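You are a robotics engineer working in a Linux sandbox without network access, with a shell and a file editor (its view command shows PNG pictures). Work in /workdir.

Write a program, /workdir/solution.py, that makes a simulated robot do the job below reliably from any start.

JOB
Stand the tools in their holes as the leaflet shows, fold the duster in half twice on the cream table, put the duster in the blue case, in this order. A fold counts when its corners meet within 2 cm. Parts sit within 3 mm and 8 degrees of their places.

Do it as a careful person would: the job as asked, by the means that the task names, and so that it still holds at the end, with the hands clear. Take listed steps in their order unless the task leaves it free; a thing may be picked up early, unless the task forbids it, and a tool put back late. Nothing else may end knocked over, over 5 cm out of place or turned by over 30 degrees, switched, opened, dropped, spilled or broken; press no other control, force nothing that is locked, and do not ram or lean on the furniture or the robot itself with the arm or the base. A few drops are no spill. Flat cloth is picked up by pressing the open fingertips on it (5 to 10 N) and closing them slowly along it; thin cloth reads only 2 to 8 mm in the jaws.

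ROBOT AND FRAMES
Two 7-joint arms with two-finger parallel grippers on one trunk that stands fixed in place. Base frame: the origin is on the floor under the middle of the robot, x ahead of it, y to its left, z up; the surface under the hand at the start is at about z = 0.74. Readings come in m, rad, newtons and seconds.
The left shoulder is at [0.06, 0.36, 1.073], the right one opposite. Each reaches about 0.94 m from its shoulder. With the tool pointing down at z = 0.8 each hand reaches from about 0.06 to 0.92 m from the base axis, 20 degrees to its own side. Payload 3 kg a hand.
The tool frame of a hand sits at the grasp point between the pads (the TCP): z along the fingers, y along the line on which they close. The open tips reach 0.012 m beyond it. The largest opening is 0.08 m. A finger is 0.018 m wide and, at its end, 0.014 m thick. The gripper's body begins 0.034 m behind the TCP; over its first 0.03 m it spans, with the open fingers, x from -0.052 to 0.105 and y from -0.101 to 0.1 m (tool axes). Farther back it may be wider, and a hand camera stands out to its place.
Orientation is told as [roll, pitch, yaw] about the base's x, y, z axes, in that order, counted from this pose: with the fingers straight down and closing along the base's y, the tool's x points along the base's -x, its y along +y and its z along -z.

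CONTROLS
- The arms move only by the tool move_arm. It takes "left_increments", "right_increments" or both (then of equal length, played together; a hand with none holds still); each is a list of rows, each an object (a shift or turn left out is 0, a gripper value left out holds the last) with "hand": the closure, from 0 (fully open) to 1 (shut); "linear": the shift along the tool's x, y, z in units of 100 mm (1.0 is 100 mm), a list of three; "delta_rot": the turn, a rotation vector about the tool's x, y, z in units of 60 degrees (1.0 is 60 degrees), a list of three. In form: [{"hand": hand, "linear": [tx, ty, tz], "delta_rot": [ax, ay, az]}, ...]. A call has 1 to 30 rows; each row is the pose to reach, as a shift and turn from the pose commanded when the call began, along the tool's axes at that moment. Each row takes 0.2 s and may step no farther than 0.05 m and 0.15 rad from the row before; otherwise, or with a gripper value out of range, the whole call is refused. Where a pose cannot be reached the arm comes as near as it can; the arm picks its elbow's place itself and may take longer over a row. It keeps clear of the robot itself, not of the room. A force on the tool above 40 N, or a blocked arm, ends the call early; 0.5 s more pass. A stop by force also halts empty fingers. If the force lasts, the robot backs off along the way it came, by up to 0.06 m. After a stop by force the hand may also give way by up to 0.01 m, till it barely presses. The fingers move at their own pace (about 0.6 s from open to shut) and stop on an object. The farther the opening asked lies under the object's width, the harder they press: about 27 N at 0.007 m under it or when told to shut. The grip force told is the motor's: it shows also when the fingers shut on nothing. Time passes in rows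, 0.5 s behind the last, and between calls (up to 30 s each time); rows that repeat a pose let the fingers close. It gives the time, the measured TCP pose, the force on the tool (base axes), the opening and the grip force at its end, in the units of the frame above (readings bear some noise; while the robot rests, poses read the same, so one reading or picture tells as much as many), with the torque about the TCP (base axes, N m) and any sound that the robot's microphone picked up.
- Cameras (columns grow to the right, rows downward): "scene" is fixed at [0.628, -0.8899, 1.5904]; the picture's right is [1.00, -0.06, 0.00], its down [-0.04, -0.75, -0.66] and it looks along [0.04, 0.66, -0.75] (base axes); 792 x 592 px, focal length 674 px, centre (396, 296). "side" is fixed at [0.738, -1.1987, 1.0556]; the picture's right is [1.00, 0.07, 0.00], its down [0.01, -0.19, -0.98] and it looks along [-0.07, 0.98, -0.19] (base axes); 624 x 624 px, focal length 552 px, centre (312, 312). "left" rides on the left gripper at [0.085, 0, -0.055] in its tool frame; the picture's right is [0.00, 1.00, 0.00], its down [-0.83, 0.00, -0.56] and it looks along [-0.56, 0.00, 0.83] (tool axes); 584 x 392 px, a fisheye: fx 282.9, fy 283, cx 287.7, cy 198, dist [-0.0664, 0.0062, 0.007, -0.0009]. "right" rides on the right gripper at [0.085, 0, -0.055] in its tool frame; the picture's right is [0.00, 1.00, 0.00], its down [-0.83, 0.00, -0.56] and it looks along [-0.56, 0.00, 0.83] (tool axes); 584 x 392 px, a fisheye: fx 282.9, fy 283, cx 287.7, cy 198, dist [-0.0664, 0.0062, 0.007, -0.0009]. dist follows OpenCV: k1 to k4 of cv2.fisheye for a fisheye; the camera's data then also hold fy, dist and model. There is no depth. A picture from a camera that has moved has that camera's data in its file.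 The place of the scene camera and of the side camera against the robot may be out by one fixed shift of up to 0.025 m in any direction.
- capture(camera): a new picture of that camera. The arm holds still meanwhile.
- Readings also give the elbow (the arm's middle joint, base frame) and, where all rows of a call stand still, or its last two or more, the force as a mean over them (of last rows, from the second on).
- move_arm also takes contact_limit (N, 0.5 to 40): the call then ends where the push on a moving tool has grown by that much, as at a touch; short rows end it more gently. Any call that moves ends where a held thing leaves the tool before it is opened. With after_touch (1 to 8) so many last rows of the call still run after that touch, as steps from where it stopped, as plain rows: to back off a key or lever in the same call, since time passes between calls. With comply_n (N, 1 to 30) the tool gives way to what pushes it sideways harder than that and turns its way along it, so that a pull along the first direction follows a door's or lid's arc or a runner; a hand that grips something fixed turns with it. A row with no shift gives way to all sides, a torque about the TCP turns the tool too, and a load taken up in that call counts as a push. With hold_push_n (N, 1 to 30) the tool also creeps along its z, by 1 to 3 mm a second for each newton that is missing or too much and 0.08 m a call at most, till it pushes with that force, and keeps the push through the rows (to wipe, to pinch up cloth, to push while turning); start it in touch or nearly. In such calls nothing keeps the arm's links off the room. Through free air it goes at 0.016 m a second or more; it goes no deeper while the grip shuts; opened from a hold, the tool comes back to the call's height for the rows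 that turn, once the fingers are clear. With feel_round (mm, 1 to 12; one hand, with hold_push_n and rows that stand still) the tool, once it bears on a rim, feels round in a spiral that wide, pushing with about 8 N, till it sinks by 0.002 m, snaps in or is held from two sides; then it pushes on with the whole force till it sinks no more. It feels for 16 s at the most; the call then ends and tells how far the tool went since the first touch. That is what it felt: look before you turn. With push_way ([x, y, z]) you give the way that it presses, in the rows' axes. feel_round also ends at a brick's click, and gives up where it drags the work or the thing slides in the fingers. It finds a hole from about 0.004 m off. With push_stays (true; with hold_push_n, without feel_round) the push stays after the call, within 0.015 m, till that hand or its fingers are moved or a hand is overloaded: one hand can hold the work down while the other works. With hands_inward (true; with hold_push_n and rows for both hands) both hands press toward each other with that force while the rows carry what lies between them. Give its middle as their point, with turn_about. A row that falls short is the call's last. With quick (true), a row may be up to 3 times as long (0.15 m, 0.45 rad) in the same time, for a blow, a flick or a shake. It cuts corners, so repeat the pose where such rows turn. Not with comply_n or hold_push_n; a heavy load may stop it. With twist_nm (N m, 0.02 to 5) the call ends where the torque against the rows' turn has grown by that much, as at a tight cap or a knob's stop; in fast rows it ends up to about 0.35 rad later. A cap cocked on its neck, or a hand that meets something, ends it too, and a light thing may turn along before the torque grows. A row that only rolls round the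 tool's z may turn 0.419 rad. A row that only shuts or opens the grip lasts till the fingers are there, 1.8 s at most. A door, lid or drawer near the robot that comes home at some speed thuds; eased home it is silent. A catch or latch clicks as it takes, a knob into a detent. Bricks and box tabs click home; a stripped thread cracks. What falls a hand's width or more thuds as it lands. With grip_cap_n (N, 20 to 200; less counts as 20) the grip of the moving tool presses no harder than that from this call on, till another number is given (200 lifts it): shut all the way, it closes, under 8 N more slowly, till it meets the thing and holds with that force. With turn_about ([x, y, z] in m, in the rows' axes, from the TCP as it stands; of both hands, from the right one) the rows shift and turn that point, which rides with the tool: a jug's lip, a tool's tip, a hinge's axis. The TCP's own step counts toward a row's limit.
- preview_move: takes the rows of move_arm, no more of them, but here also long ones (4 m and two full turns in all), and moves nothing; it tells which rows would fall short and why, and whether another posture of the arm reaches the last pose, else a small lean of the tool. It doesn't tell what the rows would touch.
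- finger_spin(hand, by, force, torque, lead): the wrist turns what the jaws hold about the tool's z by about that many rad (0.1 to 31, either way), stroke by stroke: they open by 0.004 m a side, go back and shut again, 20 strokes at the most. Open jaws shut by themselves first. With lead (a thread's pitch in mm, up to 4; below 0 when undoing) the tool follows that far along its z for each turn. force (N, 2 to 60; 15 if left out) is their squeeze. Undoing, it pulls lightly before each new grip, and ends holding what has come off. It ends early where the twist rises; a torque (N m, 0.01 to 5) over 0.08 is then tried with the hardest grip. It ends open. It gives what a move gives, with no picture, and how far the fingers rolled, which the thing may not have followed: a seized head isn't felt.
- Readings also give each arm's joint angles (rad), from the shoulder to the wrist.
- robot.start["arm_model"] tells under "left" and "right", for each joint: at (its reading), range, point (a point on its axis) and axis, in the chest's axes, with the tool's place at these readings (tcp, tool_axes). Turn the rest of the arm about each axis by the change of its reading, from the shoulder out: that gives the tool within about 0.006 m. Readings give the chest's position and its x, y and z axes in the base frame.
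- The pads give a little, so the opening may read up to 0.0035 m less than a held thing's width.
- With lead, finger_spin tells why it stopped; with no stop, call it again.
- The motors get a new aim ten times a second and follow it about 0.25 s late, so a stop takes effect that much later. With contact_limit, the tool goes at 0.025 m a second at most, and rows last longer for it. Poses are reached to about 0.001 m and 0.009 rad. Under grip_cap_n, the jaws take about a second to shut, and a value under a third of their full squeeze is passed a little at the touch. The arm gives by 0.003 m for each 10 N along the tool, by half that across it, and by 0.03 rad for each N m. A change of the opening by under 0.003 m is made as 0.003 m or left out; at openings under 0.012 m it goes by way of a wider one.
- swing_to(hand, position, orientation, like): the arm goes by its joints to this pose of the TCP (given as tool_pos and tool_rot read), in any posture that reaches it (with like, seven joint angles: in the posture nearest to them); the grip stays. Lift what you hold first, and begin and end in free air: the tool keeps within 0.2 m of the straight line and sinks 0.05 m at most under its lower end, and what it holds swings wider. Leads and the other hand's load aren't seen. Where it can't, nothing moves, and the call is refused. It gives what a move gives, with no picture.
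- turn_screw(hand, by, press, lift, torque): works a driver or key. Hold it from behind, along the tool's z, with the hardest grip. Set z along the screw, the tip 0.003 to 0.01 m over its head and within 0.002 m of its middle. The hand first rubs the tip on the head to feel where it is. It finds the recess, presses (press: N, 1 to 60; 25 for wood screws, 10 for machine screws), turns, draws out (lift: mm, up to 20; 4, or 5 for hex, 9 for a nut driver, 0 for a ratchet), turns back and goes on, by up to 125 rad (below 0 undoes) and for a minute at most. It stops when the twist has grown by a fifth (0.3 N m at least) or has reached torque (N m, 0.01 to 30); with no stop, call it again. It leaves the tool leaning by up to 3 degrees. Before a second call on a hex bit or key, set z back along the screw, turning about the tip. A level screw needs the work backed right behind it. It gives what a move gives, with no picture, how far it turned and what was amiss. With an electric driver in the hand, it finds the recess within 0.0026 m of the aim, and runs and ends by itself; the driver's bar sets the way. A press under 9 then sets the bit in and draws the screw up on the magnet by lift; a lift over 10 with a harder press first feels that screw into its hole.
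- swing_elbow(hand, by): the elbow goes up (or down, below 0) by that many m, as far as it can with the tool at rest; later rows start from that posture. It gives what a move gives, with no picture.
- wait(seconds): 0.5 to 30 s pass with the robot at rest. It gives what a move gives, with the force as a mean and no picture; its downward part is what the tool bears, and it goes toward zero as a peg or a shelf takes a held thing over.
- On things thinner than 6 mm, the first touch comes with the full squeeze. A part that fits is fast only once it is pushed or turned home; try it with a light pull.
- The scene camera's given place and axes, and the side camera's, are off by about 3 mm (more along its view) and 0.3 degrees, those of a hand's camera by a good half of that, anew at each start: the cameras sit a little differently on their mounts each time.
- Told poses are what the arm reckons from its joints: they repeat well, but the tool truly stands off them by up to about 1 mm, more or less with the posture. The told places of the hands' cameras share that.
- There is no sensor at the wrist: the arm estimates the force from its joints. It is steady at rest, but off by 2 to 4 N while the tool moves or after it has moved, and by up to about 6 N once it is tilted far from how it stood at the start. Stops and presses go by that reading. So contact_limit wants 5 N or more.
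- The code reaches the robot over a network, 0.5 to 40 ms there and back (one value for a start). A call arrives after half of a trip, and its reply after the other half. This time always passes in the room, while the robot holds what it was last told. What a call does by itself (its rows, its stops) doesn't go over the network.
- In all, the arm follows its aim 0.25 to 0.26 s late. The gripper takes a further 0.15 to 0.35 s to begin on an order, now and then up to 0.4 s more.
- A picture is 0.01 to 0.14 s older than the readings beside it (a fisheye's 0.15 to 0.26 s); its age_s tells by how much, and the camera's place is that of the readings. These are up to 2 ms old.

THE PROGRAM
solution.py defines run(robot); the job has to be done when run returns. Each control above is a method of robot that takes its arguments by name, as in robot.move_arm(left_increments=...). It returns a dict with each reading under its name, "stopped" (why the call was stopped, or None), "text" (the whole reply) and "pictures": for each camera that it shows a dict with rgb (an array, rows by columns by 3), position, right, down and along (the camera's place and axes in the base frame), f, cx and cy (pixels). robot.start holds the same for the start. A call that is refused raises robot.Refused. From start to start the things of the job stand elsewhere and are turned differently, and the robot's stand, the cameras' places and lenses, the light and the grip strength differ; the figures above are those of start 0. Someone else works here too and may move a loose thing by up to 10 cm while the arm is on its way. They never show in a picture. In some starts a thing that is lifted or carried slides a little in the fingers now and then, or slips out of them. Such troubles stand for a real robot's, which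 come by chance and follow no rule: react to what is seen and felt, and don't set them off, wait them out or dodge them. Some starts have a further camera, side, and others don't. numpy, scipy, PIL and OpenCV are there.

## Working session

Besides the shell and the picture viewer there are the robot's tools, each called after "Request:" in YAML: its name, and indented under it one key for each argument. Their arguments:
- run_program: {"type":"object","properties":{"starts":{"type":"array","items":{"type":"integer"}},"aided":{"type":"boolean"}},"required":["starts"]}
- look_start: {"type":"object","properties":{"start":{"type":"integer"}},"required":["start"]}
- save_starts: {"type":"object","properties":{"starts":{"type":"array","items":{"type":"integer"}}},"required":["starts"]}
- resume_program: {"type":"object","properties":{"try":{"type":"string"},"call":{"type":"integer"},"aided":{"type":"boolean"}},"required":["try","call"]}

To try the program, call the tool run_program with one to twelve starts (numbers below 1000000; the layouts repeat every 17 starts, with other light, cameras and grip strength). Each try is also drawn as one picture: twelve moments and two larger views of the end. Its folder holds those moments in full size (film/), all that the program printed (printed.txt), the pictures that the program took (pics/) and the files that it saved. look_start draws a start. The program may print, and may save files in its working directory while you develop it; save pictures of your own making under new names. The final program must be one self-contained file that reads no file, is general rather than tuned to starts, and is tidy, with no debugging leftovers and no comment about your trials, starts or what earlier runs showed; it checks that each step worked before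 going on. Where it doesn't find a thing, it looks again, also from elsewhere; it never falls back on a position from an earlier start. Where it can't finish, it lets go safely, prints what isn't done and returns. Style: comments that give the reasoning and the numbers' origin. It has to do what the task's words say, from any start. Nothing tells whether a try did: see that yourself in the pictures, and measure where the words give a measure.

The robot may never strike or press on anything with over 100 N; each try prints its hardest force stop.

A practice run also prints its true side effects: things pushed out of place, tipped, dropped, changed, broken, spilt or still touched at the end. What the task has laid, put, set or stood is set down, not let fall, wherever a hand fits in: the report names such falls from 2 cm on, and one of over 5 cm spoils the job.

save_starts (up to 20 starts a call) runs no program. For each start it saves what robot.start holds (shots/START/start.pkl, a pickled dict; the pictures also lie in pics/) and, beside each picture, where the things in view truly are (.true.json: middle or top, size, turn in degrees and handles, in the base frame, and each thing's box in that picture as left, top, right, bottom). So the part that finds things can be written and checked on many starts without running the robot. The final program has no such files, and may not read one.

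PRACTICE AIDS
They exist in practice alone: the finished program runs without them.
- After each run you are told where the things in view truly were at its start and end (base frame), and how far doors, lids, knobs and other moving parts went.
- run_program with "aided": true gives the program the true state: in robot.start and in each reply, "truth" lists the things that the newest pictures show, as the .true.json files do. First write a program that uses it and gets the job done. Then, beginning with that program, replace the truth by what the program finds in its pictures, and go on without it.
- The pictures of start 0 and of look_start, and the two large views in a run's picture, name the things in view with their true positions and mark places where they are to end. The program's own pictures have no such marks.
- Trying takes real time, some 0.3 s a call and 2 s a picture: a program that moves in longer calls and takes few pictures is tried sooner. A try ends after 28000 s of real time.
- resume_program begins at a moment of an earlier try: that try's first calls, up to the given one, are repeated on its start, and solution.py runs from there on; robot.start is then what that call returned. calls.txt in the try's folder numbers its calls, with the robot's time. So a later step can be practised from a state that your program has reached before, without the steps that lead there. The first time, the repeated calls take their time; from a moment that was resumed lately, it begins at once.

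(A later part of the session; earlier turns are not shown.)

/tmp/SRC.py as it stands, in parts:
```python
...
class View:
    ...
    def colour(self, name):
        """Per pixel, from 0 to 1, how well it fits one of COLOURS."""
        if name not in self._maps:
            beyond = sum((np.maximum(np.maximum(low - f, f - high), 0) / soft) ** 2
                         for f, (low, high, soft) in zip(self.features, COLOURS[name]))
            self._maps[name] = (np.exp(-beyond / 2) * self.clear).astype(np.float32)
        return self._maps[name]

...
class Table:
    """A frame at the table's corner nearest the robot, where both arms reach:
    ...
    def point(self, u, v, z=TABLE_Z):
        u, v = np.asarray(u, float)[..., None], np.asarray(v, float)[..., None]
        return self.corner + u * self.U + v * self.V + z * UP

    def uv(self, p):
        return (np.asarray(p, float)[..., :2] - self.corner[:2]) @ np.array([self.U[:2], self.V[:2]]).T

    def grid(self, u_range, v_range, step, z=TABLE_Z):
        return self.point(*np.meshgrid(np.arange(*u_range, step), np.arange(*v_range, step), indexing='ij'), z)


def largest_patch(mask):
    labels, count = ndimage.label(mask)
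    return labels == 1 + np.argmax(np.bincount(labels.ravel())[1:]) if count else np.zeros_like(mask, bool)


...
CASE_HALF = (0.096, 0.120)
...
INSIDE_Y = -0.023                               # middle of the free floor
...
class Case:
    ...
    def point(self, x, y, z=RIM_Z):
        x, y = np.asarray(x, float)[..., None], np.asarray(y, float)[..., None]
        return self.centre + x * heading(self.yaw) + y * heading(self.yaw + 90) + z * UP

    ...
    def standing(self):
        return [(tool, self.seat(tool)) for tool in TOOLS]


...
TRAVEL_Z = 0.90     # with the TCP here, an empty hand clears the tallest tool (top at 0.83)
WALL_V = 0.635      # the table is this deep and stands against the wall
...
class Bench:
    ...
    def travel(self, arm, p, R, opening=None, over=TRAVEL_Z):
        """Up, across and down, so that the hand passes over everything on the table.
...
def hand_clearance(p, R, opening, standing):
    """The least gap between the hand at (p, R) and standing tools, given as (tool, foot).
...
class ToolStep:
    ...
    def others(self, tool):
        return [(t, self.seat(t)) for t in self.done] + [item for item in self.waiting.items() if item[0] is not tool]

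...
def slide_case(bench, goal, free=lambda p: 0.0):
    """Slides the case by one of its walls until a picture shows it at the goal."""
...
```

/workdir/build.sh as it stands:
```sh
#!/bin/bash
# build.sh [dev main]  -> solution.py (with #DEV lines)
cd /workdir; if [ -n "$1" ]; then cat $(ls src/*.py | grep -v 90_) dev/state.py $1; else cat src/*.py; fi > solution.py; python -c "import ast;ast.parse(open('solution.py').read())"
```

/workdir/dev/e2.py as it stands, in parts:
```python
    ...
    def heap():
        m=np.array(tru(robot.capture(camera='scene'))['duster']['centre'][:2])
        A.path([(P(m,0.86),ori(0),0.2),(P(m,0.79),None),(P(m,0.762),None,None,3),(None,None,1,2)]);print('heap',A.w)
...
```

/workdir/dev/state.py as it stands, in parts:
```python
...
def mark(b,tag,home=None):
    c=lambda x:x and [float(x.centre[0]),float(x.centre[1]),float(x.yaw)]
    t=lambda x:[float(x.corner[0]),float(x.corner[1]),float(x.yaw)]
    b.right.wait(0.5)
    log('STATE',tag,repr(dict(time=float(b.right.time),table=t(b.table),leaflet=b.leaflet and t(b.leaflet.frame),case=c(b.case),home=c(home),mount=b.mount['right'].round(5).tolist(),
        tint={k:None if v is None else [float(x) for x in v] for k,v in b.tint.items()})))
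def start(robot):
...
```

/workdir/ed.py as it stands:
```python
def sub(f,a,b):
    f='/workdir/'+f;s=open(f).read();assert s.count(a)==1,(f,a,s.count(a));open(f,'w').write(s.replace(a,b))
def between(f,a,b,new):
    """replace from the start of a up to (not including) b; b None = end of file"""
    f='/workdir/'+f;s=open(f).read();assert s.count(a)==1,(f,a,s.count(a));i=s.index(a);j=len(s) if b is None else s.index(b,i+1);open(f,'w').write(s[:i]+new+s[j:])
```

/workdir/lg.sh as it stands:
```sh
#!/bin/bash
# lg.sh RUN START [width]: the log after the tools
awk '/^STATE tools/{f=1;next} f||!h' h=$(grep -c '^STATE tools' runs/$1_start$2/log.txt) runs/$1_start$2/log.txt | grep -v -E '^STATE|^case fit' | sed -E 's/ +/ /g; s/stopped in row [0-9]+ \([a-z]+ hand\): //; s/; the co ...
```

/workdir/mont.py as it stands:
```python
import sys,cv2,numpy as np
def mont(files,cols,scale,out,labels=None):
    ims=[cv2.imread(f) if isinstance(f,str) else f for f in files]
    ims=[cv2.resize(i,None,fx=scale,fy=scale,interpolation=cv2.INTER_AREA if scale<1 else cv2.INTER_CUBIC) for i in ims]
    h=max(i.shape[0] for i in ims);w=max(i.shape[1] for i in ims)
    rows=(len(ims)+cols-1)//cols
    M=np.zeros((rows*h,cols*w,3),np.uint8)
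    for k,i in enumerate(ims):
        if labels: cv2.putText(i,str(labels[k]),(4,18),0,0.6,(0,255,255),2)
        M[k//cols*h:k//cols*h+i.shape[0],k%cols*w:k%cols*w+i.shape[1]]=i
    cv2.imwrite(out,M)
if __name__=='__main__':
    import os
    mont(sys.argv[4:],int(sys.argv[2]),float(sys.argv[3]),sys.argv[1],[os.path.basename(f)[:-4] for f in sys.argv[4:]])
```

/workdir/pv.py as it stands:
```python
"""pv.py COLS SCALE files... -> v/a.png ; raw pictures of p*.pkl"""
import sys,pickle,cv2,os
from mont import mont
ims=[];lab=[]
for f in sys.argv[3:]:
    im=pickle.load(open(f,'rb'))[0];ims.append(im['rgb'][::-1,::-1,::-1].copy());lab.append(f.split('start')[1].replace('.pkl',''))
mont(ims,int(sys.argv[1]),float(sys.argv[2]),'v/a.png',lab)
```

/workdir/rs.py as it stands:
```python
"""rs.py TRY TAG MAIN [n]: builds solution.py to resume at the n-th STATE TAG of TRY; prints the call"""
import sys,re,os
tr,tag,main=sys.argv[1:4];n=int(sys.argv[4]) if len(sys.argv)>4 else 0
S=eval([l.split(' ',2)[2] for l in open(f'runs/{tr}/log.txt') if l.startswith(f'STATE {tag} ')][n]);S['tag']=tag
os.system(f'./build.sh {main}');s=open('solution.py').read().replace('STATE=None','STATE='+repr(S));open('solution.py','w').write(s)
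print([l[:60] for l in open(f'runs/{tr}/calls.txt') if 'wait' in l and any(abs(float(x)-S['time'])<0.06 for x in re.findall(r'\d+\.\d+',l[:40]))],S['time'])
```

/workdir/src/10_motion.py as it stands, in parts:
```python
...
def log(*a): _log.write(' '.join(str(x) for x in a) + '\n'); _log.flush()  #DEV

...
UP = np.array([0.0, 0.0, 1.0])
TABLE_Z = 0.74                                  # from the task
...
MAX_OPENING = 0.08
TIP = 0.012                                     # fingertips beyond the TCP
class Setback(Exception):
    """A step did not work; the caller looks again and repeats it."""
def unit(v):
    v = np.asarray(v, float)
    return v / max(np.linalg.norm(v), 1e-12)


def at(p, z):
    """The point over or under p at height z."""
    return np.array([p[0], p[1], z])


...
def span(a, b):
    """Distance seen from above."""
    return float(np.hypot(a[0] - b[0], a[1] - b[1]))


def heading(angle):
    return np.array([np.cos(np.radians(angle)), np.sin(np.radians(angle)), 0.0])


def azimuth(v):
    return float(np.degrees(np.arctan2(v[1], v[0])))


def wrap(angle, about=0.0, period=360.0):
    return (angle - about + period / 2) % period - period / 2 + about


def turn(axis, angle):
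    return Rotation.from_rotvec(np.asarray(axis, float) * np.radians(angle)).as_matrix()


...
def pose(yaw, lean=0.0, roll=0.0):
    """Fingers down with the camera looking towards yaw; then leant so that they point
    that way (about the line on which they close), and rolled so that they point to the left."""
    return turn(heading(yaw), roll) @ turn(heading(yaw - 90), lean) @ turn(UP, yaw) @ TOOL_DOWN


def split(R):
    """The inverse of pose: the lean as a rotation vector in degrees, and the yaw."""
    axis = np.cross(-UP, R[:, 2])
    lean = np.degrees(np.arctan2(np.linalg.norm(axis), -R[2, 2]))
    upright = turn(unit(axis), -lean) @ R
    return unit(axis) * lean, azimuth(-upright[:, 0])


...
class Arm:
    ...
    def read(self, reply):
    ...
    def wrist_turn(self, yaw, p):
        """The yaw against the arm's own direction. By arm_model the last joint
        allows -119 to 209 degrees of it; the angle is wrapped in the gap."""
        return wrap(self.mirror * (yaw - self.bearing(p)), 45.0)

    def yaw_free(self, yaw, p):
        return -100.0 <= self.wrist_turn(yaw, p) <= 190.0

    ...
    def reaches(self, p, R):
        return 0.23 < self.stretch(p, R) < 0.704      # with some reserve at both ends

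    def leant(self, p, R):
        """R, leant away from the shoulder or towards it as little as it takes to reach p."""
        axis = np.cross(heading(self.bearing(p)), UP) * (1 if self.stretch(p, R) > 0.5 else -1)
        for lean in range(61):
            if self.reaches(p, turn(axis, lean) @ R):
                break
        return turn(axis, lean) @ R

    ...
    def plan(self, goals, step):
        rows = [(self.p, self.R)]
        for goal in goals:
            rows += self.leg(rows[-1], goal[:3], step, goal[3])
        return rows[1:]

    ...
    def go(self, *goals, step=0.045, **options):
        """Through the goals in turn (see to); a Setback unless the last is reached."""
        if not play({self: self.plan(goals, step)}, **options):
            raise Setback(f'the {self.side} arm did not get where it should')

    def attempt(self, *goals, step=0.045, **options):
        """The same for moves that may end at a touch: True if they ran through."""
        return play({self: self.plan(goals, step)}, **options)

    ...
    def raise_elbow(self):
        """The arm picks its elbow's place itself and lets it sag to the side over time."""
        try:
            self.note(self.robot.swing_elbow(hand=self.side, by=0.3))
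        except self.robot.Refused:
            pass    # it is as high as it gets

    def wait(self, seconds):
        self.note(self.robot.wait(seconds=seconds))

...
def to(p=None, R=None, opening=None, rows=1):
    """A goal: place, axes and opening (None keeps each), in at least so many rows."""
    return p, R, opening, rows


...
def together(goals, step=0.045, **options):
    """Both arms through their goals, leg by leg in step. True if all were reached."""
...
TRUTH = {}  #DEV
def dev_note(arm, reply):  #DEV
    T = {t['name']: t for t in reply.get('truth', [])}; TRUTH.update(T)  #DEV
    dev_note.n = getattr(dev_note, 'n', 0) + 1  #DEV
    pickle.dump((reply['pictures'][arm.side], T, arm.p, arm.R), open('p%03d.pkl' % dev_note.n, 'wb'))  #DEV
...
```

```bash
cd /workdir
cat > src/70_duster.py <<'E'


# ----------------------------------------------------------------------------
# Steps 2 and 3: the duster. Places are (u, v) in the table's frame, and so are yaws.
# ----------------------------------------------------------------------------

SIDE = 0.287                    # the duster's edge, measured in pictures of it lying flat
CLOTH_Z = TABLE_Z + 0.004       # the top of one layer
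PINCH_OPENING = 0.06
BITE = 0.012                    # a corner is pinched this far from its edges
OVERHANG = 0.018                # so much of the folded duster stands out stiffly over the table's end
CELL = 0.002
CASE_ASIDE = (0.455, 0.15)      # where the case waits, between the folding place and the shirt


def across(direction):
    return np.array([-direction[1], direction[0]])


class Outline:
    """The duster as one picture shows it, laid on a grid of the table."""

    def __init__(self, view, table, z=CLOTH_Z, up_to_v=WALL_V):
        places = table.grid((-0.1, 0.72), (-0.1, up_to_v), CELL, z)
        self.view, self.places, self.cells = view, places, table.uv(places)
        yellow = ndimage.binary_opening(view.read(view.colour('yellow'), places) > 0.5, iterations=2)
        self.mask = ndimage.binary_fill_holes(largest_patch(yellow))
        self.points = self.cells[self.mask]
        self.area = len(self.points) * CELL ** 2
        if self.area < 0.004:       # the oiler shows as less than half of this, the tightest heap as more
            raise Setback('the duster is not in the picture')
        self.edge = self.mask & ~ndimage.binary_erosion(self.mask)
        self.rim = self.cells[self.edge]

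    def tip(self, direction):
        reach = self.points @ unit(direction)
        return self.points[reach > reach.max() - CELL].mean(0)

    def inward(self, tip):
        """The line that halves the cloth's angle at a tip."""
        near = self.points[np.linalg.norm(self.points - tip, axis=1) < 0.035]
        return unit(near.mean(0) - tip)

    def depth(self):
        """For each point of the duster, its distance from the rim."""
        return ndimage.distance_transform_edt(self.mask)[self.mask] * CELL

    def bluntness(self):
        """For each point of the rim, the cloth's share of its surroundings: 0.25 at a square corner."""
        disc = cv2.getStructuringElement(cv2.MORPH_ELLIPSE, (31, 31)).astype(np.float32)
        return cv2.filter2D(self.mask.astype(np.float32), -1, disc / disc.sum())[self.edge]

    def corner(self, direction):
        """Where the hems meet at the corner that points that way; None unless it lies flat and square."""
        tip = self.tip(direction)
        distance = np.linalg.norm(self.rim - tip, axis=1)
        near = self.rim[(distance > 0.012) & (distance < 0.06)]
        side = (near - tip) @ across(self.inward(tip)) > 0
        if min(side.sum(), (~side).sum()) < 12:
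            return None
        hems = near[side], near[~side]
        normals = np.array([np.linalg.svd(hem - hem.mean(0))[2][1] for hem in hems])
        if abs(normals[0] @ normals[1]) > 0.35:     # 20 degrees off square
            return None
        meet = np.linalg.solve(normals, [n @ hem.mean(0) for n, hem in zip(normals, hems)])
        # Blur rounds a flat corner off by up to 6 mm. The rim's cells lie half a cell inside.
        return meet - 0.7 * CELL * self.inward(tip) if span(meet, tip) < 0.011 else None

    def box(self):
        """Middle and sides (along u, along v) of the smallest rectangle round the duster."""
        middle, sides, angle = cv2.minAreaRect(self.rim.astype(np.float32))
        return np.array(middle), np.array(sides if abs(wrap(angle, 0, 180)) < 45 else sides[::-1]) + CELL


class DusterStep:
    def __init__(self, bench):
        self.bench, self.table = bench, bench.table
        self.left, self.right = bench.left, bench.right
        self.home = Case(*bench.case.centre[:2], bench.case.yaw)
        self.tried = []     # places where the hand came up empty

    # -- looking and taking hold

    def axes(self, yaw, lean=0.0, roll=0.0):
        return pose(self.table.yaw + yaw, lean, roll)

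    def yaw_of(self, arm):
        return wrap(split(arm.R)[1] - self.table.yaw)

    def look(self, u, v, z=1.08, height=CLOTH_Z):
        view = self.bench.look(self.table.point(u, v - 0.04, z), self.table.yaw + 90)
        outline = Outline(view, self.table, height)
        self.dev('look area %.2f' % (outline.area / SIDE ** 2))  #DEV
        return outline

    def find(self, u, v):
        """Looks where the duster should be, then all over the table, and again from over its middle."""
        for place in ((u, v), (0.15, 0.2), (0.45, 0.2), (0.15, 0.45)):
            try:
                outline = self.look(*place, 1.12)
            except Setback:
                continue
            middle = outline.points.mean(0)
            return outline if span(middle, place) < 0.12 else self.look(*np.clip(middle, 0.05, (0.55, 0.4)), 1.12)
        raise Setback('the duster was not found')

    def dev(self, *a):  #DEV
        T = TRUTH.get('duster'); C = T and np.c_[self.table.uv(T['own_corners']), np.array(T['own_corners'])[:, 2] - TABLE_Z]  #DEV
        log('[%.0f p%d]' % (self.right.time, dev_note.n), *a, T and np.round(C * 1000).astype(int).tolist(), 'w %.4f %.4f' % (self.left.width, self.right.width), 'elb %.2f %.2f' % (self.left.elbow[2], self.right.elbow[2]))  #DEV

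    def off_walls(self, places):
        """By how much places are too near the case for the open fingers (0.045 m), or the table's edges."""
        case = self.bench.case
        xy = abs(Table(case.centre, case.yaw).uv(self.table.point(*places.T))) - CASE_HALF
        return np.maximum(0.05 - abs(xy.max(1)), 0) + np.maximum(0.03 - places.min(1), 0)

    def untried(self, places):
        return np.all([np.linalg.norm(places - place, axis=1) > 0.025 for place in self.tried + [(9, 9)]], axis=0)

    def approach(self, arm, place, yaw, opening, slack):
        """Brings the open fingertips over the cloth, with the camera looking along yaw or, if
        that cannot be, against it, give or take slack; the hand leans only to reach."""
        bench, best = self.bench, (-np.inf, None)
        tips = self.table.point(*place)
        for offset, flip, lean in itertools.product(range(-slack, slack + 1, 15), (0, 180), (0, 10, -10, 20, -20, 30, -30, 40)):
            R = self.axes(yaw + offset + flip, lean)
            p = tips - TIP * R[:, 2]
            if arm.yaw_free(split(R)[1], p) and arm.reaches(p, R) and arm.reaches(p + 0.05 * UP, R):
                room = min(hand_clearance(p, R, opening, bench.case.standing()), bench.room(p, R), 0.015)
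                worth = 1e4 * room - abs(offset) - abs(lean) - 0.05 * abs(arm.wrist_turn(split(R)[1], p))
                if room > 0.003 and worth > best[0]:
                    best = worth, (p, R)
        self.tried.append(place)
        if best[1] is None:
            raise Setback(f'the {arm.side} hand cannot get at the duster there')
        p, R = best[1]
        bench.travel(arm, at(p, TABLE_Z + 0.06), R, opening)
        arm.go(to(at(p, TABLE_Z + 0.04), R, rows=2))    # the fingertips are still over the rim's height
        return p, R

    def holds(self, arm):
        return 0.0008 < arm.width < 0.016       # a pinch of one layer reads 0.002, a handful up to 0.012

    def check_held(self, *arms):
        for arm in arms:
            if not self.holds(arm):
                raise Setback(f'the {arm.side} hand does not hold the duster')

    def grab(self, outline):
        """A handful from the middle of a heap. At the back the fingers close along
        the wooden block's length, so that they cannot take that as well."""
        arm, places = self.right, outline.points
        place = places[(outline.depth() - 2 * self.off_walls(places) + self.untried(places)).argmax()]
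        p, R = self.approach(arm, place, 90, 0.064, 15 if place[1] > 0.26 else 90)
        arm.attempt(to(at(p, TABLE_Z + 0.018), R, rows=5), contact_limit=6)
        arm.attempt(to(opening=0.0), to(), to())
        self.dev('grab', place, arm.p[2])  #DEV
        self.check_held(arm)
        self.tried = []

    def pinch(self, arm, place, yaw, slack=30, push=2):
        """Sets the open fingertips down and closes them slowly. On cloth they press with 7 N, as the
        task says. Astride a corner they slide on the bare table, where they judder from 4 N on."""
        p, R = self.approach(arm, place, yaw, PINCH_OPENING, slack)
        arm.attempt(to(at(p, TABLE_Z + 0.005), R, rows=12), contact_limit=6)
        touch = arm.p[2]  #DEV
        for force in (push, 2, 1):
            closing = [to(opening=w) for w in np.arange(arm.width - 0.004, 0.011, -0.004)]
            if arm.attempt(to(), *closing, to(opening=0.0, rows=3),
                           hold_push_n=force, push_way=(arm.R.T @ -UP).tolist()):
                break
        self.dev('pinch', arm.side, place, 'yaw %.0f' % self.yaw_of(arm), 'touch %.4f' % touch)  #DEV
        self.check_held(arm)
        self.tried = []

    def pinch_tip(self, arm, outline, tip):
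        """Returns the hand's yaw against the way the cloth runs from the tip."""
        inward = outline.inward(tip)
        self.pinch(arm, tip + BITE * inward, azimuth(inward))
        return self.yaw_of(arm) - azimuth(inward)

    def let_go(self, *arms):
        together({arm: [to(opening=max(0.04, arm.width), rows=4), to(arm.p + 0.03 * UP, rows=2),
                        to(at(arm.p, max(arm.p[2] + 0.04, TRAVEL_Z - 0.03)), opening=MAX_OPENING)] for arm in arms})

    def move(self, arm, *stations, step=0.045):
        """One hand through stations (u, v, z, yaw), leaning as its reach asks for."""
        goals = [to(self.table.point(u, v, z), self.axes(yaw)) for u, v, z, yaw in stations]
        arm.go(*(to(p, arm.leant(p, R)) for p, R, _ in arm.plan(goals, step)), step=step + 0.001)

    def step_aside(self, arm):
        """Out of the other arm's way and its pictures."""
        u, v, yaw = (0.5, -0.03, 45) if arm is self.right else (-0.2, 0.3, 0)
        p = self.table.point(u, v, 1.0)
        self.bench.travel(arm, p, arm.leant(p, self.axes(yaw)))
        arm.raise_elbow()

    def carry(self, spacing, *stations, step=0.045):
        """Both hands, spacing apart along u, through stations (the left one's u, v, z, roll).
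        The left one leans away from the other; before the table it also rolls twice as far,
        since its palm would meet the right arm's shoulder there."""
        goals = {self.left: [], self.right: []}
        for u, v, z, roll in stations:
            goals[self.left].append(to(self.table.point(u, v, z), self.axes(0, 10, min(roll, 2.2 * roll))))
            goals[self.right].append(to(self.table.point(u + spacing, v, z), self.axes(0, 0, roll)))
        if not together(goals, step):
            raise Setback('the hands did not get where they should')
        self.check_held(self.left, self.right)

    # -- making room

    def make_room(self):
        """The heap goes to the back, and the case to where the heap lay, with its strip at the back."""
        arm = self.right
        for _ in range(6):
            outline = self.find(0.36, 0.2)
            if np.mean((outline.points[:, 0] > 0.29) & (outline.points[:, 1] < 0.36)) < 0.03 \
                    and np.mean(outline.points[:, 1] < 0.3) < 0.03:
                return slide_case(self.bench, Case(*self.table.point(*CASE_ASIDE)[:2], self.table.yaw))
            try:
                self.grab(outline)
                self.move(arm, (*self.table.uv(arm.p), 1.17, 70), (0.11, 0.49, 1.15, 80))
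                arm.wait(1)
                self.move(arm, (0.11, 0.49, 0.95, 80), (0.13, 0.46, 0.79, 80), step=0.025)
            except Setback as setback:
                log('SETBACK', setback)  #DEV
            self.let_go(arm)
        raise Setback('the duster could not be moved out of the way')

    # -- spreading. Hung from one point, the duster has a corner lowest; laid out, it trails that
    # corner. Hung from a corner it forms a cone that bulges 0.1 m towards the side on which the
    # cloth lay when pinched, and it lies down straight only if that side trails.

    def take_anywhere(self, outline):
        """With the right hand, the sharpest tip that has bare table round it, else a handful."""
        rim = outline.rim
        worth = (np.linalg.norm(rim - outline.points.mean(0), axis=1) - outline.bluntness()
                 - 10 * self.off_walls(rim) - (rim[:, 1] > 0.26) - ~self.untried(rim))
        if worth.max() > -0.5:
            return self.pinch_tip(self.right, outline, rim[worth.argmax()])
        self.grab(outline)
        return -90

    def lay_tail(self, twist):
        """The right hand lays the duster out along u; what hung lowest lies near the left arm."""
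        arm, yaw = self.right, np.clip(wrap(180 + twist, 90), 10, 190)
        self.move(arm, (*self.table.uv(arm.p), 1.0, self.yaw_of(arm)), (0.12, 0.14, 1.17, yaw))
        self.check_held(arm)
        self.move(arm, (0.12, 0.14, 1.11, yaw), (0.30, 0.14, 0.91, yaw), (0.29, 0.14, 0.79, yaw), step=0.025)
        self.let_go(arm)

    def lay_kite(self, twist):
        """The left hand lays it out aslant, where the table leaves the most room, and keeps its hold."""
        arm, yaw = self.left, wrap(twist - 53, -55)
        self.move(arm, (*self.table.uv(arm.p), 0.95, self.yaw_of(arm)), (0.14, 0.15, 1.18, yaw), (0.22, 0.14, 1.16, yaw))
        self.check_held(arm)
        self.move(arm, (0.22, 0.14, 1.11, yaw), (0.06, 0.35, 0.86, yaw), (0.02, 0.40, 0.81, yaw), step=0.025)

    def hold_corner(self):
        """Until the left hand holds a corner, as shown by the length that lies out from it.
        Returns the outline and the opposite corner."""
        left, right = self.left, self.right
        outline = self.find(0.15, 0.3)
        for _ in range(8):
            tip = outline.tip((-1, 0))
            sharp = outline.bluntness()[np.linalg.norm(outline.rim - tip, axis=1).argmin()] < 0.36
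            if sharp and 0.02 < tip[0] < 0.19 and 0.03 < tip[1] < 0.26 and self.untried(tip[None])[0]:
                self.step_aside(right)
                self.lay_kite(self.pinch_tip(left, outline, tip))
                outline = self.look(0.2, 0.16)
                tip = outline.tip((0.6, -0.8))
                length = np.linalg.norm(self.table.point(*tip) - left.p)
                log('kite', tip, length)  #DEV
                if length > 0.355:      # from a bite to the opposite corner it is 0.39 m
                    return outline, tip
                self.move(left, (0.08, 0.27, 0.78, self.yaw_of(left)))
                self.let_go(left)
                self.step_aside(left)
                outline = self.find(0.15, 0.2)
            self.lay_tail(self.take_anywhere(outline))
            outline = self.find(0.17, 0.16)
        raise Setback('no corner of the duster was found')

    def spread(self):
        left, right, table = self.left, self.right, self.table
        outline, tip = self.hold_corner()
        # Hung between the held corner and a point on a hem near the opposite one, the duster
        # has one of the two remaining corners 6 cm lower than the other.
        axis = unit(tip - table.uv(left.p))
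        near = outline.rim[abs(np.linalg.norm(outline.rim - tip, axis=1) - 0.08) < 0.004]
        hem = near[(abs((near - tip) @ across(axis)) - self.off_walls(near)).argmax()]
        self.pinch(right, hem, azimuth(hem - table.uv(left.p)), push=7)
        spacing = np.linalg.norm(right.p - left.p)
        self.carry(spacing, (-0.05, 0.2, 0.92, 0), (-0.05, 0.12, 1.06, 0), (-0.05, 0.05, 1.02, 0))
        self.carry(spacing, (-0.05, 0.06, 0.97, 0), (-0.05, 0.24, 0.82, 0), (-0.05, 0.31, 0.785, 10), step=0.025)
        self.let_go(right)
        outline = self.look(0.2, 0.14)
        self.pinch_tip(right, outline, outline.tip((0, -1)))
        self.draw_on(0.255, 0.03)
        self.carry(0.255, (0.03, 0.335, 0.79, 15), step=0.02)
        self.let_go(left, right)
        self.step_aside(left)

    def draw_on(self, spacing, u):
        """Both hands hang the duster before the table's front edge and begin to draw it onto
        the top. The edge smooths out the lower corners, which would land tucked under."""
        self.carry(spacing, (u, 0.14, 0.93, 0), (u, 0.08, 1.05, 0))
        self.carry(spacing, (u, -0.04, 1.05, -25), (u, -0.04, 0.92, -25), step=0.03)
        self.dev('hung', self.table.uv(self.left.p), self.table.uv(self.right.p))  #DEV
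        self.carry(spacing, (u, 0.04, 0.88, -15), (u, 0.13, 0.83, 0), step=0.02)

    # -- folding

    def front_corners(self):
        """The two corners nearest the robot if the duster lies spread out, else None."""
        outline = self.find(0.17, 0.19)
        corners = outline.corner((-1, -1)), outline.corner((1, -1))
        log('front', corners, outline.area / SIDE ** 2)  #DEV
        if outline.area < 0.75 * SIDE ** 2 or any(corner is None for corner in corners):
            return None
        edge = corners[1] - corners[0]
        return corners if abs(np.linalg.norm(edge) - SIDE) < 0.015 and abs(azimuth(edge)) < 25 else None

    def lower_corners(self, up_to_v):
        """The corners that lie on the table, each in the picture of the hand over it."""
        corners = [Outline(self.bench.view(arm), self.table, CLOTH_Z, up_to_v).corner((way, -1))
                   for arm, way in ((self.left, -1), (self.right, 1))]
        self.dev('lower', corners)  #DEV
        return None if any(corner is None for corner in corners) else np.array(corners)

    def fold_once(self, corners):
        """Hangs the duster by two corners, draws it onto the table and lays these corners back on the
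        others. It ends as a strip along u that stands out over the table's end."""
        left, right = self.left, self.right
        along = unit(corners[1] - corners[0])
        self.step_aside(right)
        for arm, corner, way in ((left, corners[0], 1), (right, corners[1], -1)):
            self.pinch(arm, corner + way * BITE * along - 0.003 * across(along), azimuth(along), 0)
        spacing, u = SIDE - 2 * BITE, BITE - OVERHANG
        for _ in range(3):
            self.draw_on(spacing, u)
            self.carry(spacing, (u, 0.335, 0.85, 0), (u, 0.24, 0.865, 0), step=0.02)
            lower = self.lower_corners(0.2)
            if lower is not None and abs(span(*lower) - SIDE) < 0.012:
                break
        else:
            raise Setback('the lower corners do not lie flat')
        along = unit(lower[1] - lower[0])
        ends = {arm: lower.mean(0) + way * spacing / 2 * along for arm, way in ((left, -1), (right, 1))}
        # The fingers point back at the crease, so the corners slip off them as they open.
        for stations, step in ((((0.07, 0.80), (0.04, 0.775)), 0.012), (((0.012, 0.764),), 0.007)):
            together({arm: [to(self.table.point(*(end + short * across(along)), z), self.axes(0, 10 * (arm is left), 10))
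                            for short, z in stations] for arm, end in ends.items()}, step)
        self.check_held(left, right)
        self.let_go(left, right)
        self.step_aside(left)

    def at_end(self, v, u, z, roll, apart=0.0, opening=None, rows=1):
        """Goals for both hands side by side on the strip whose free edge lies at v, with the fingertips
        at (u, z). They lean apart, cameras outside, and close in the plane in which the strip is folded."""
        goals = {}
        for arm, way, inset in ((self.right, 1, 0.014), (self.left, -1, 0.118)):
            R = self.axes(90 * way, 22, roll * way)
            goals[arm] = to(self.table.point(u, v + inset - way * apart, z) - TIP * R[:, 2], R, opening, rows)
        return goals

    def pair(self, *stations, step=0.015):
        if not together({arm: [goals[arm] for goals in stations] for arm in (self.left, self.right)}, step):
            raise Setback('the hands did not get where they should')

    def fold_again(self, outline):
        """Takes both layers where they stand out over the table's end (a pinch from above gets only
        the upper one), and lays that end on the far one. The new crease stands out in its turn."""
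        left, right, table = self.left, self.right, self.table
        v = np.percentile(outline.points[outline.points[:, 0] < 0.03, 1], 0.5)
        for arm, (p, R, _, _) in self.at_end(v, -0.04, 0.88, -40, 0.1).items():
            self.bench.travel(arm, p, R, 0.072)
        self.pair(self.at_end(v, -0.04, 0.83, -40, 0.04), self.at_end(v, -0.04, 0.775, -40), step=0.03)
        self.pair(self.at_end(v, 0.003, 0.746, -40, rows=5), self.at_end(v, 0.003, 0.746, -40, opening=0.0, rows=5))
        self.dev('ends')  #DEV
        self.check_held(left, right)
        self.pair(self.at_end(v, -0.04, 0.77, -40), self.at_end(v, -0.115, 0.82, -30), self.at_end(v, -0.03, 0.86, 0))
        far = Outline(self.bench.view(right), table, CLOTH_Z + 0.002).points
        end = np.percentile(far[(far[:, 0] < 0.25) & (abs(far[:, 1] - v - 0.04) < 0.03), 0], 99.5)
        self.dev('far end', end)  #DEV
        self.pair(self.at_end(v, end - 0.07, 0.80, 8), self.at_end(v, end - 0.04, 0.775, 8),
                  self.at_end(v, end - 0.02, 0.762, 8, rows=4))
        self.check_held(left, right)
        self.pair(self.at_end(v, end - 0.02, 0.762, 8, opening=0.04, rows=5), self.at_end(v, end, 0.782, 8),
                  self.at_end(v, end, 0.87, 8, 0.05, MAX_OPENING), step=0.025)
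        self.step_aside(left)

    # -- putting it into the case

    def put_away(self, outline):
        """Takes all four layers at the crease and tows the duster, lying flat, round and over the
        case's wall. Lifted by one point it would collapse."""
        arm, table, bench = self.right, self.table, self.bench
        v = np.median(outline.points[outline.points[:, 0] < 0.03, 1])
        inside = table.uv(bench.case.point(0, INSIDE_Y))
        R = self.axes(-90, 0, 40)

        def tips(u, z):
            return table.point(u, v, z) - TIP * R[:, 2]

        bench.travel(arm, tips(-0.04, 0.80), R, 0.072)
        arm.go(to(tips(-0.04, 0.775), R, rows=2), to(tips(0.003, 0.747), R, rows=5), to(opening=0.0, rows=5))
        self.dev('crease')  #DEV
        self.check_held(arm)
        # The duster turns about a point 0.09 m behind the grip, which is steered onto the case's middle line.
        pivot, course, goals = table.uv(arm.p) + (0.09, 0), 180.0, []
        while pivot[0] + 0.09 < inside[0] + 0.055 or course > 45:
            steer = np.clip(azimuth((0.08, inside[1] - pivot[1])) - course, -7, 7)
            course += steer
            pivot += heading(course)[:2] * (0.004 if abs(steer) == 7 else 0.012)
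            u, v = pivot + 0.09 * heading(course)[:2]
            z = np.interp(u - inside[0], (-0.2, -0.13, -0.03, 0.055), (0.775, 0.805, 0.805, 0.768))
            goals.append(to(table.point(u, v, z), self.axes(course + 90, 0, 15)))
        arm.go(*goals)
        self.check_held(arm)
        arm.attempt(to(opening=0.024, rows=4), to(arm.p + 0.01 * table.U + 0.015 * UP, rows=2),
                    to(at(arm.p + 0.01 * table.U, TRAVEL_Z), opening=MAX_OPENING))
E
cat > dev/m6.py <<'E'

def shot(D,tag):
    r=D.bench.robot.capture(camera='scene');TRUTH.update({t['name']:t for t in r.get('truth',[])});D.dev(tag)
def run(robot):
    b,D,tag=start(robot)
    try:
        if tag=='tools': D.make_room();mark(b,'room',D.home);tag='room'
        if tag=='room':
            for k in range(3):
                try:
                    D.spread()
                    if D.front_corners(): break
                except Setback as e:
                    log('SETBACK',e);D.let_go(D.left,D.right);D.step_aside(D.left)
            mark(b,'spread',D.home);tag='spread'
        if tag=='spread':
            c=D.front_corners()
            if c is None: return
            D.fold_once(c);mark(b,'fold1',D.home);tag='fold1'
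        if tag=='fold1':
            o=D.look(0.13,0.18,1.02);log('box',o.box());D.fold_again(o);mark(b,'fold2',D.home);tag='fold2'
        if tag=='fold2':
            o=D.look(0.07,0.18,0.98,0.748);log('box',o.box());D.put_away(o);mark(b,'in',D.home);tag='in'
        if tag=='in':
            o=D.look(0.455,0.15,1.0,0.752);log('box',o.box());slide_case(b,D.home);D.look(*D.table.uv(D.home.centre),1.0,0.752)
    except Setback as e: log('SETBACK',e);shot(D,'end')
E
python rs.py 028_start45 spread dev/m6.py
```

```text
['238 470.1 s wait\n'] 470.1
```

Request:
resume_program:
  try: "028_start45"
  call: 238
  aided: true

```text
start 45: the program ran to its end; ended at 486 s after 10 calls; force stops 0; side effects: wiper is still touched; picture: runs/032_start45/film.png
truly, at the start (base frame, m): blue case middle [0.486, -0.056, 0.753], turned -49.0 degrees; oiler middle [0.595, 0.219, 0.778], turned -130.0 degrees; drill chuck middle [0.619, 0.073, 0.772], turned -45.0 degrees; brass arbor middle [0.686, 0.084, 0.767], turned 135.0 degrees; chip brush middle [0.547, 0.144, 0.787], turned -45.0 degrees; marking crayon middle [0.641, 0.05, 0.781], turned -45.0 degrees; tommy bar middle [0.596, 0.095, 0.778], turned -45.0 degrees; duster middle [0.717, -0.157, 0.763], its own corners [[0.711, -0.062, 0.755], [0.773, -0.138, 0.741], [0.732, -0.224, 0.741], [0.668, -0.1, 0.756]], 21% lying open; cream table top [0.958, -0.293, 0.74], turned -45.0 degrees; blue case inside top [0.468, -0.071, 0.744], turned -49.0 degrees; tool block middle [0.605, 0.086, 0.749], turned -45.0 degrees
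truly, at the end (base frame, m): blue case middle [0.69, -0.275, 0.753], turned -44.0 degrees; oiler middle [0.701, -0.155, 0.784], turned -145.0 degrees; drill chuck middle [0.727, -0.181, 0.772], turned 77.0 degrees; brass arbor middle [0.751, -0.204, 0.773], turned -67.0 degrees; chip brush middle [0.773, -0.225, 0.787], turned -19.0 degrees; marking crayon middle [0.792, -0.244, 0.781], turned 19.0 degrees; tommy bar middle [0.811, -0.262, 0.778], turned 80.0 degrees; duster middle [0.569, -0.018, 0.746], its own corners [[0.556, 0.184, 0.755], [0.773, -0.003, 0.751], [0.582, -0.226, 0.745], [0.361, -0.031, 0.741]], 98% lying open; cream table top [0.958, -0.293, 0.74], turned -45.0 degrees; blue case inside top [0.674, -0.291, 0.744], turned -44.0 degrees; tool block middle [0.605, 0.086, 0.749], turned -45.0 degrees; blue work t-shirt middle [0.969, -0.392, 0.784], its own corners (two of the hem, then the upper outer ends) [[0.909, -0.463, 0.743], [0.963, -0.373, 0.742], [0.999, -0.537, 0.752], [0.879, -0.398, 0.741]], the middle of its top edge [1.068, -0.338, 0.745], 12% lying open
```

```bash
cd /workdir; ./lg.sh 032 45 220
```

```text
[472 p1] look area 1.02 [[35, 377, 14], [320, 399, 11], [342, 107, 5], [48, 91, 1]] w 0.0798 0.0798 elb 1.35 1.35
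front (array([0.0471, 0.0923]), array([0.3414, 0.1085])) 1.0189755854751181
[486 p1] pinch left [0.0592 0.09 ] yaw 4 touch 0.7541 [[35, 377, 14], [320, 399, 11], [342, 107, 5], [48, 91, 1]] w 0.0000 0.0798 elb 1.31 1.38
SETBACK the left hand does not hold the duster
[486 p1] end [[34, 378, 15], [320, 399, 11], [342, 107, 5], [48, 88, 1]] w 0.0000 0.0798 elb 1.31 1.38
```

```bash
cd /workdir; python - <<'E'
from ed import *
f='src/70_duster.py'
sub(f,"def pinch(self, arm, place, yaw, slack=30, push=2):","def pinch(self, arm, outline, place, yaw, slack=30):")
sub(f,"""        touch = arm.p[2]  #DEV
        for force in (push, 2, 1):""","""        touch = arm.p[2]  #DEV
        fingertips = [self.table.uv(p + way * (PINCH_OPENING / 2 + 0.006) * R[:, 1]) for way in (-1, 1)]
        on_cloth = any(np.linalg.norm(outline.points - tip, axis=1).min() < 0.005 for tip in fingertips)
        for force in (7 if on_cloth else 2, 2, 1):""")
sub(f,"'touch %.4f' % touch)","'touch %.4f' % touch, on_cloth, force)")
sub(f,"self.pinch(arm, tip + BITE","self.pinch(arm, outline, tip + BITE")
sub(f,"self.pinch(right, hem, azimuth(hem - table.uv(left.p)), push=7)","self.pinch(right, outline, hem, azimuth(hem - table.uv(left.p)))")
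sub(f,'''    def front_corners(self):
        """The two corners nearest the robot if the duster lies spread out, else None."""
        outline = self.find(0.17, 0.19)
''','''    def front_corners(self, outline):
        """The two corners nearest the robot if the duster lies spread out, else None."""
''')
sub(f,"def fold_once(self, corners):","def fold_once(self, outline, corners):")
sub(f,"self.pinch(arm, corner + way","self.pinch(arm, outline, corner + way")
f='dev/m6.py'
sub(f,"if D.front_corners(): break","if D.front_corners(D.find(.17,.19)): break")
sub(f,"c=D.front_corners()","o=D.find(.17,.19);c=D.front_corners(o)")
sub(f,"D.fold_once(c)","D.fold_once(o,c)")
E
python rs.py 028_start45 spread dev/m6.py
```

```text
['238 470.1 s wait\n'] 470.1
```

Request:
resume_program:
  try: "028_start45"
  call: 238
  aided: true

```text
start 45: the program ran to its end; ended at 550 s after 38 calls; force stops 0; side effects: wiper is still touched; picture: runs/033_start45/film.png
truly, at the start (base frame, m): blue case middle [0.486, -0.056, 0.753], turned -49.0 degrees; oiler middle [0.595, 0.219, 0.778], turned -130.0 degrees; drill chuck middle [0.619, 0.073, 0.772], turned -45.0 degrees; brass arbor middle [0.686, 0.084, 0.767], turned 135.0 degrees; chip brush middle [0.547, 0.144, 0.787], turned -45.0 degrees; marking crayon middle [0.641, 0.05, 0.781], turned -45.0 degrees; tommy bar middle [0.596, 0.095, 0.778], turned -45.0 degrees; duster middle [0.717, -0.157, 0.763], its own corners [[0.711, -0.062, 0.755], [0.773, -0.138, 0.741], [0.732, -0.224, 0.741], [0.668, -0.1, 0.756]], 21% lying open; cream table top [0.958, -0.293, 0.74], turned -45.0 degrees; blue case inside top [0.468, -0.071, 0.744], turned -49.0 degrees; tool block middle [0.605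, 0.086, 0.749], turned -45.0 degrees
truly, at the end (base frame, m): blue case middle [0.69, -0.275, 0.753], turned -44.0 degrees; oiler middle [0.701, -0.155, 0.784], turned -145.0 degrees; drill chuck middle [0.727, -0.181, 0.772], turned 77.0 degrees; brass arbor middle [0.751, -0.204, 0.773], turned -67.0 degrees; chip brush middle [0.773, -0.225, 0.787], turned -19.0 degrees; marking crayon middle [0.792, -0.244, 0.781], turned 19.0 degrees; tommy bar middle [0.811, -0.262, 0.778], turned 80.0 degrees; duster middle [0.488, -0.001, 0.765], its own corners [[0.317, 0.023, 0.708], [0.501, -0.184, 0.743], [0.619, -0.073, 0.863], [0.431, 0.115, 0.85]], 59% lying open; cream table top [0.958, -0.293, 0.74], turned -45.0 degrees; blue case inside top [0.674, -0.291, 0.744], turned -44.0 degrees; tool block middle [0.605, 0.086, 0.749], turned -45.0 degrees; leaflet middle [0.955, -0.041, 0.873], turned -50.0 degrees
```

```bash
cd /workdir; ./lg.sh 033 45 220
```

```text
[472 p1] look area 1.02 [[35, 377, 14], [320, 399, 11], [342, 107, 5], [48, 91, 1]] w 0.0798 0.0798 elb 1.35 1.34
front (array([0.0471, 0.092 ]), array([0.3413, 0.1087])) 1.019169833311076
[491 p1] pinch left [0.0592 0.0897] yaw 3 touch 0.7544 True 7 [[35, 377, 14], [320, 399, 11], [342, 107, 5], [48, 91, 1]] w 0.0025 0.0798 elb 1.30 1.38
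[506 p1] pinch right [0.3295 0.1051] yaw 3 touch 0.7536 True 7 [[35, 377, 14], [320, 399, 11], [342, 107, 5], [48, 91, 1]] w 0.0025 0.0022 elb 1.31 1.29
[513 p1] hung [-0.005 -0.04 ] [ 0.2567 -0.0398] [[35, 377, 14], [320, 399, 11], [342, 107, 5], [48, 91, 1]] w 0.0025 0.0020 elb 1.38 1.39
[522 p3] lower [None, array([0.2494, 0.0778])] [[-21, 97, -32], [255, 79, 1], [260, 239, 123], [-5, 239, 111]] w 0.0025 0.0020 elb 1.38 1.31
[527 p3] hung [-0.0055 -0.0403] [ 0.2568 -0.04 ] [[-21, 97, -32], [255, 79, 1], [260, 239, 123], [-5, 239, 111]] w 0.0025 0.0020 elb 1.34 1.39
[536 p5] lower [None, array([0.2506, 0.0778])] [[-22, 96, -31], [256, 78, 2], [260, 239, 123], [-6, 240, 110]] w 0.0025 0.0020 elb 1.35 1.31
[541 p5] hung [-0.005 -0.0411] [ 0.2571 -0.0407] [[-22, 96, -31], [256, 78, 2], [260, 239, 123], [-6, 240, 110]] w 0.0025 0.0020 elb 1.21 1.39
[550 p7] lower [None, array([0.2519, 0.0778])] [[-21, 95, -32], [255, 79, 3], [260, 241, 123], [-5, 241, 110]] w 0.0025 0.0020 elb 1.35 1.31
SETBACK the lower corners do not lie flat
[550 p7] end [[-21, 95, -32], [255, 79, 3], [260, 241, 123], [-5, 241, 110]] w 0.0025 0.0020 elb 1.35 1.31
```

```bash
cd /workdir; python pv.py 3 0.9 runs/033_start45/p00{2,3}.pkl; python - <<'E'
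import cv2,glob,numpy as np
a=cv2.imread('v/a.png');s=cv2.imread(sorted(glob.glob('runs/033_start45/pics/*scene*.png'))[-1])[60:412,40:560]
a[:s.shape[0],-s.shape[1]:]=s[:a.shape[0]];cv2.imwrite('v/a.png',a)
E
```

```text
(no output)
```

View /workdir/v/a.png

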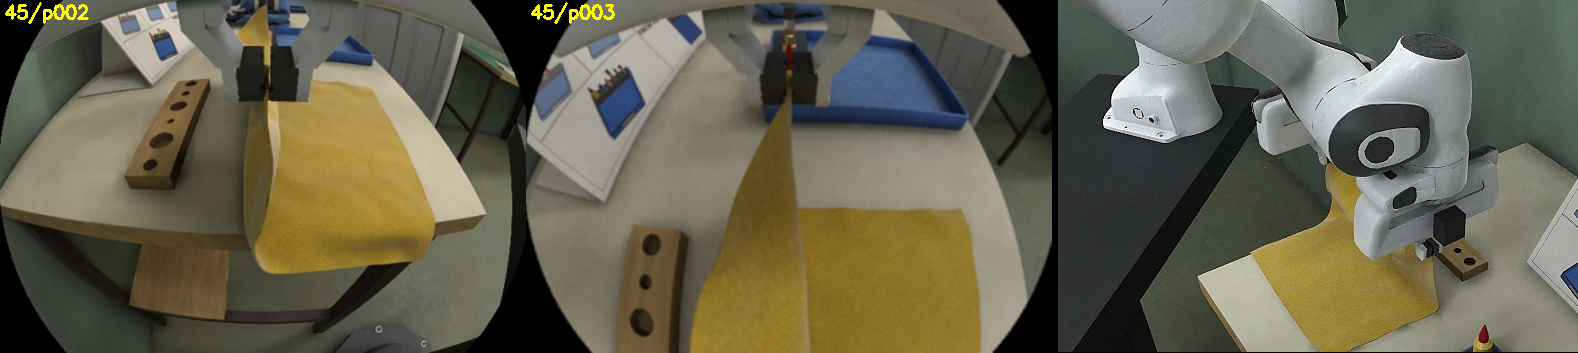

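```bash
cd /workdir; python - <<'E'
from ed import *
f='src/70_duster.py'
between(f,"        self.dev('lower', corners)","    def fold_once","""        self.dev('lower', corners)  #DEV
        return corners

""")
between(f,"        spacing, u = SIDE - 2 * BITE, BITE - OVERHANG","        along = unit(lower[1]","""        spacing, u = span(*corners) - 2 * BITE - 0.004, BITE - OVERHANG + 0.014
        for _ in range(4):
            self.draw_on(spacing, u)
            self.carry(spacing, (u, 0.345, 0.85, 0), (u, 0.25, 0.865, 0), step=0.02)
            lower = self.lower_corners(0.21)
            if lower[1] is not None:
                # The part that stands out pulls the rest after it, by the same amount each time.
                error = lower[1][0] - (span(*corners) - OVERHANG)
                u -= 0.7 * error
                if abs(error) < 0.007 and lower[0] is not None:
                    break
        else:
            raise Setback('the lower corners do not lie flat')
        lower = np.array(lower)
""")
E
python rs.py 028_start45 spread dev/m6.py
```

```text
['238 470.1 s wait\n'] 470.1
```

Request:
resume_program:
  try: "028_start45"
  call: 238
  aided: true

```text
start 45: the program ran to its end; ended at 580 s after 48 calls; force stops 0; side effects: none; picture: runs/034_start45/film.png
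truly, at the start (base frame, m): blue case middle [0.486, -0.056, 0.753], turned -49.0 degrees; oiler middle [0.595, 0.219, 0.778], turned -130.0 degrees; drill chuck middle [0.619, 0.073, 0.772], turned -45.0 degrees; brass arbor middle [0.686, 0.084, 0.767], turned 135.0 degrees; chip brush middle [0.547, 0.144, 0.787], turned -45.0 degrees; marking crayon middle [0.641, 0.05, 0.781], turned -45.0 degrees; tommy bar middle [0.596, 0.095, 0.778], turned -45.0 degrees; duster middle [0.717, -0.157, 0.763], its own corners [[0.711, -0.062, 0.755], [0.773, -0.138, 0.741], [0.732, -0.224, 0.741], [0.668, -0.1, 0.756]], 21% lying open; cream table top [0.958, -0.293, 0.74], turned -45.0 degrees; blue case inside top [0.468, -0.071, 0.744], turned -49.0 degrees; tool block middle [0.605, 0.086, 0.749], turned -45.0 degrees
truly, at the end (base frame, m): blue case middle [0.69, -0.275, 0.753], turned -44.0 degrees; oiler middle [0.701, -0.155, 0.784], turned -145.0 degrees; drill chuck middle [0.727, -0.181, 0.772], turned 77.0 degrees; brass arbor middle [0.751, -0.204, 0.773], turned -67.0 degrees; chip brush middle [0.773, -0.225, 0.787], turned -19.0 degrees; marking crayon middle [0.792, -0.244, 0.781], turned 19.0 degrees; tommy bar middle [0.811, -0.262, 0.778], turned 80.0 degrees; duster middle [0.436, 0.008, 0.748], its own corners [[0.441, -0.087, 0.752], [0.432, -0.09, 0.741], [0.415, -0.082, 0.748], [0.449, -0.081, 0.751]], 26% lying open; cream table top [0.958, -0.293, 0.74], turned -45.0 degrees; blue case inside top [0.674, -0.291, 0.744], turned -44.0 degrees; tool block middle [0.605, 0.086, 0.749], turned -45.0 degrees
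```

```bash
cd /workdir; ./lg.sh 034 45 220
```

```text
[472 p1] look area 1.02 [[35, 377, 14], [320, 399, 11], [342, 107, 5], [48, 91, 1]] w 0.0798 0.0798 elb 1.35 1.34
front (array([0.0471, 0.092 ]), array([0.3413, 0.1087])) 1.019169833311076
[491 p1] pinch left [0.0592 0.0897] yaw 3 touch 0.7544 True 7 [[35, 377, 14], [320, 399, 11], [342, 107, 5], [48, 91, 1]] w 0.0025 0.0798 elb 1.30 1.38
[506 p1] pinch right [0.3295 0.1051] yaw 3 touch 0.7537 True 7 [[35, 377, 14], [320, 399, 11], [342, 107, 5], [48, 91, 1]] w 0.0025 0.0025 elb 1.31 1.29
[513 p1] hung [ 0.0074 -0.0406] [ 0.2745 -0.0397] [[35, 377, 14], [320, 399, 11], [342, 107, 5], [48, 91, 1]] w 0.0025 0.0025 elb 1.38 1.39
[522 p3] lower [array([-0.02 , 0.1023]), array([0.2744, 0.0987])] [[-15, 100, -2], [280, 101, 1], [274, 250, 127], [7, 251, 110]] w 0.0025 0.0025 elb 1.38 1.30
[540 p4] look area 0.51 [[-15, 99, -3], [280, 101, 1], [257, 95, 14], [-8, 111, 1]] w 0.0801 0.0795 elb 1.32 1.33
box (array([0.128 , 0.1709]), array([0.3091, 0.1499]))
[553 p4] ends [[-15, 99, -3], [280, 101, 1], [257, 95, 14], [-8, 111, 1]] w 0.0031 0.0031 elb 1.12 1.28
[558 p5] far end 0.13600000000000023 [[-31, 111, 139], [140, 97, 1], [115, 92, 12], [-30, 123, 136]] w 0.0031 0.0031 elb 1.38 1.35
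[575 p6] look area 0.26 [[144, 105, 12], [140, 97, 1], [123, 90, 8], [146, 115, 11]] w 0.0801 0.0801 elb 1.35 1.28
box (array([0.077, 0.17 ]), array([0.156, 0.154]))
[580] ! right p [0.3803 0.0838 0.9003] off [ 0.025 -0.0152 0.0608] ang 43.6 q [ 0.035 0.836 1.23 1.972 -1.183 1.538 -1.388] F [ 2. 1.4 -1.4] 
SETBACK the right arm cannot swing: it found no way there; nothing moved
[580 p6] end [[144, 105, 12], [140, 97, 1], [123, 90, 8], [146, 115, 11]] w 0.0801 0.0720 elb 1.35 1.26
```

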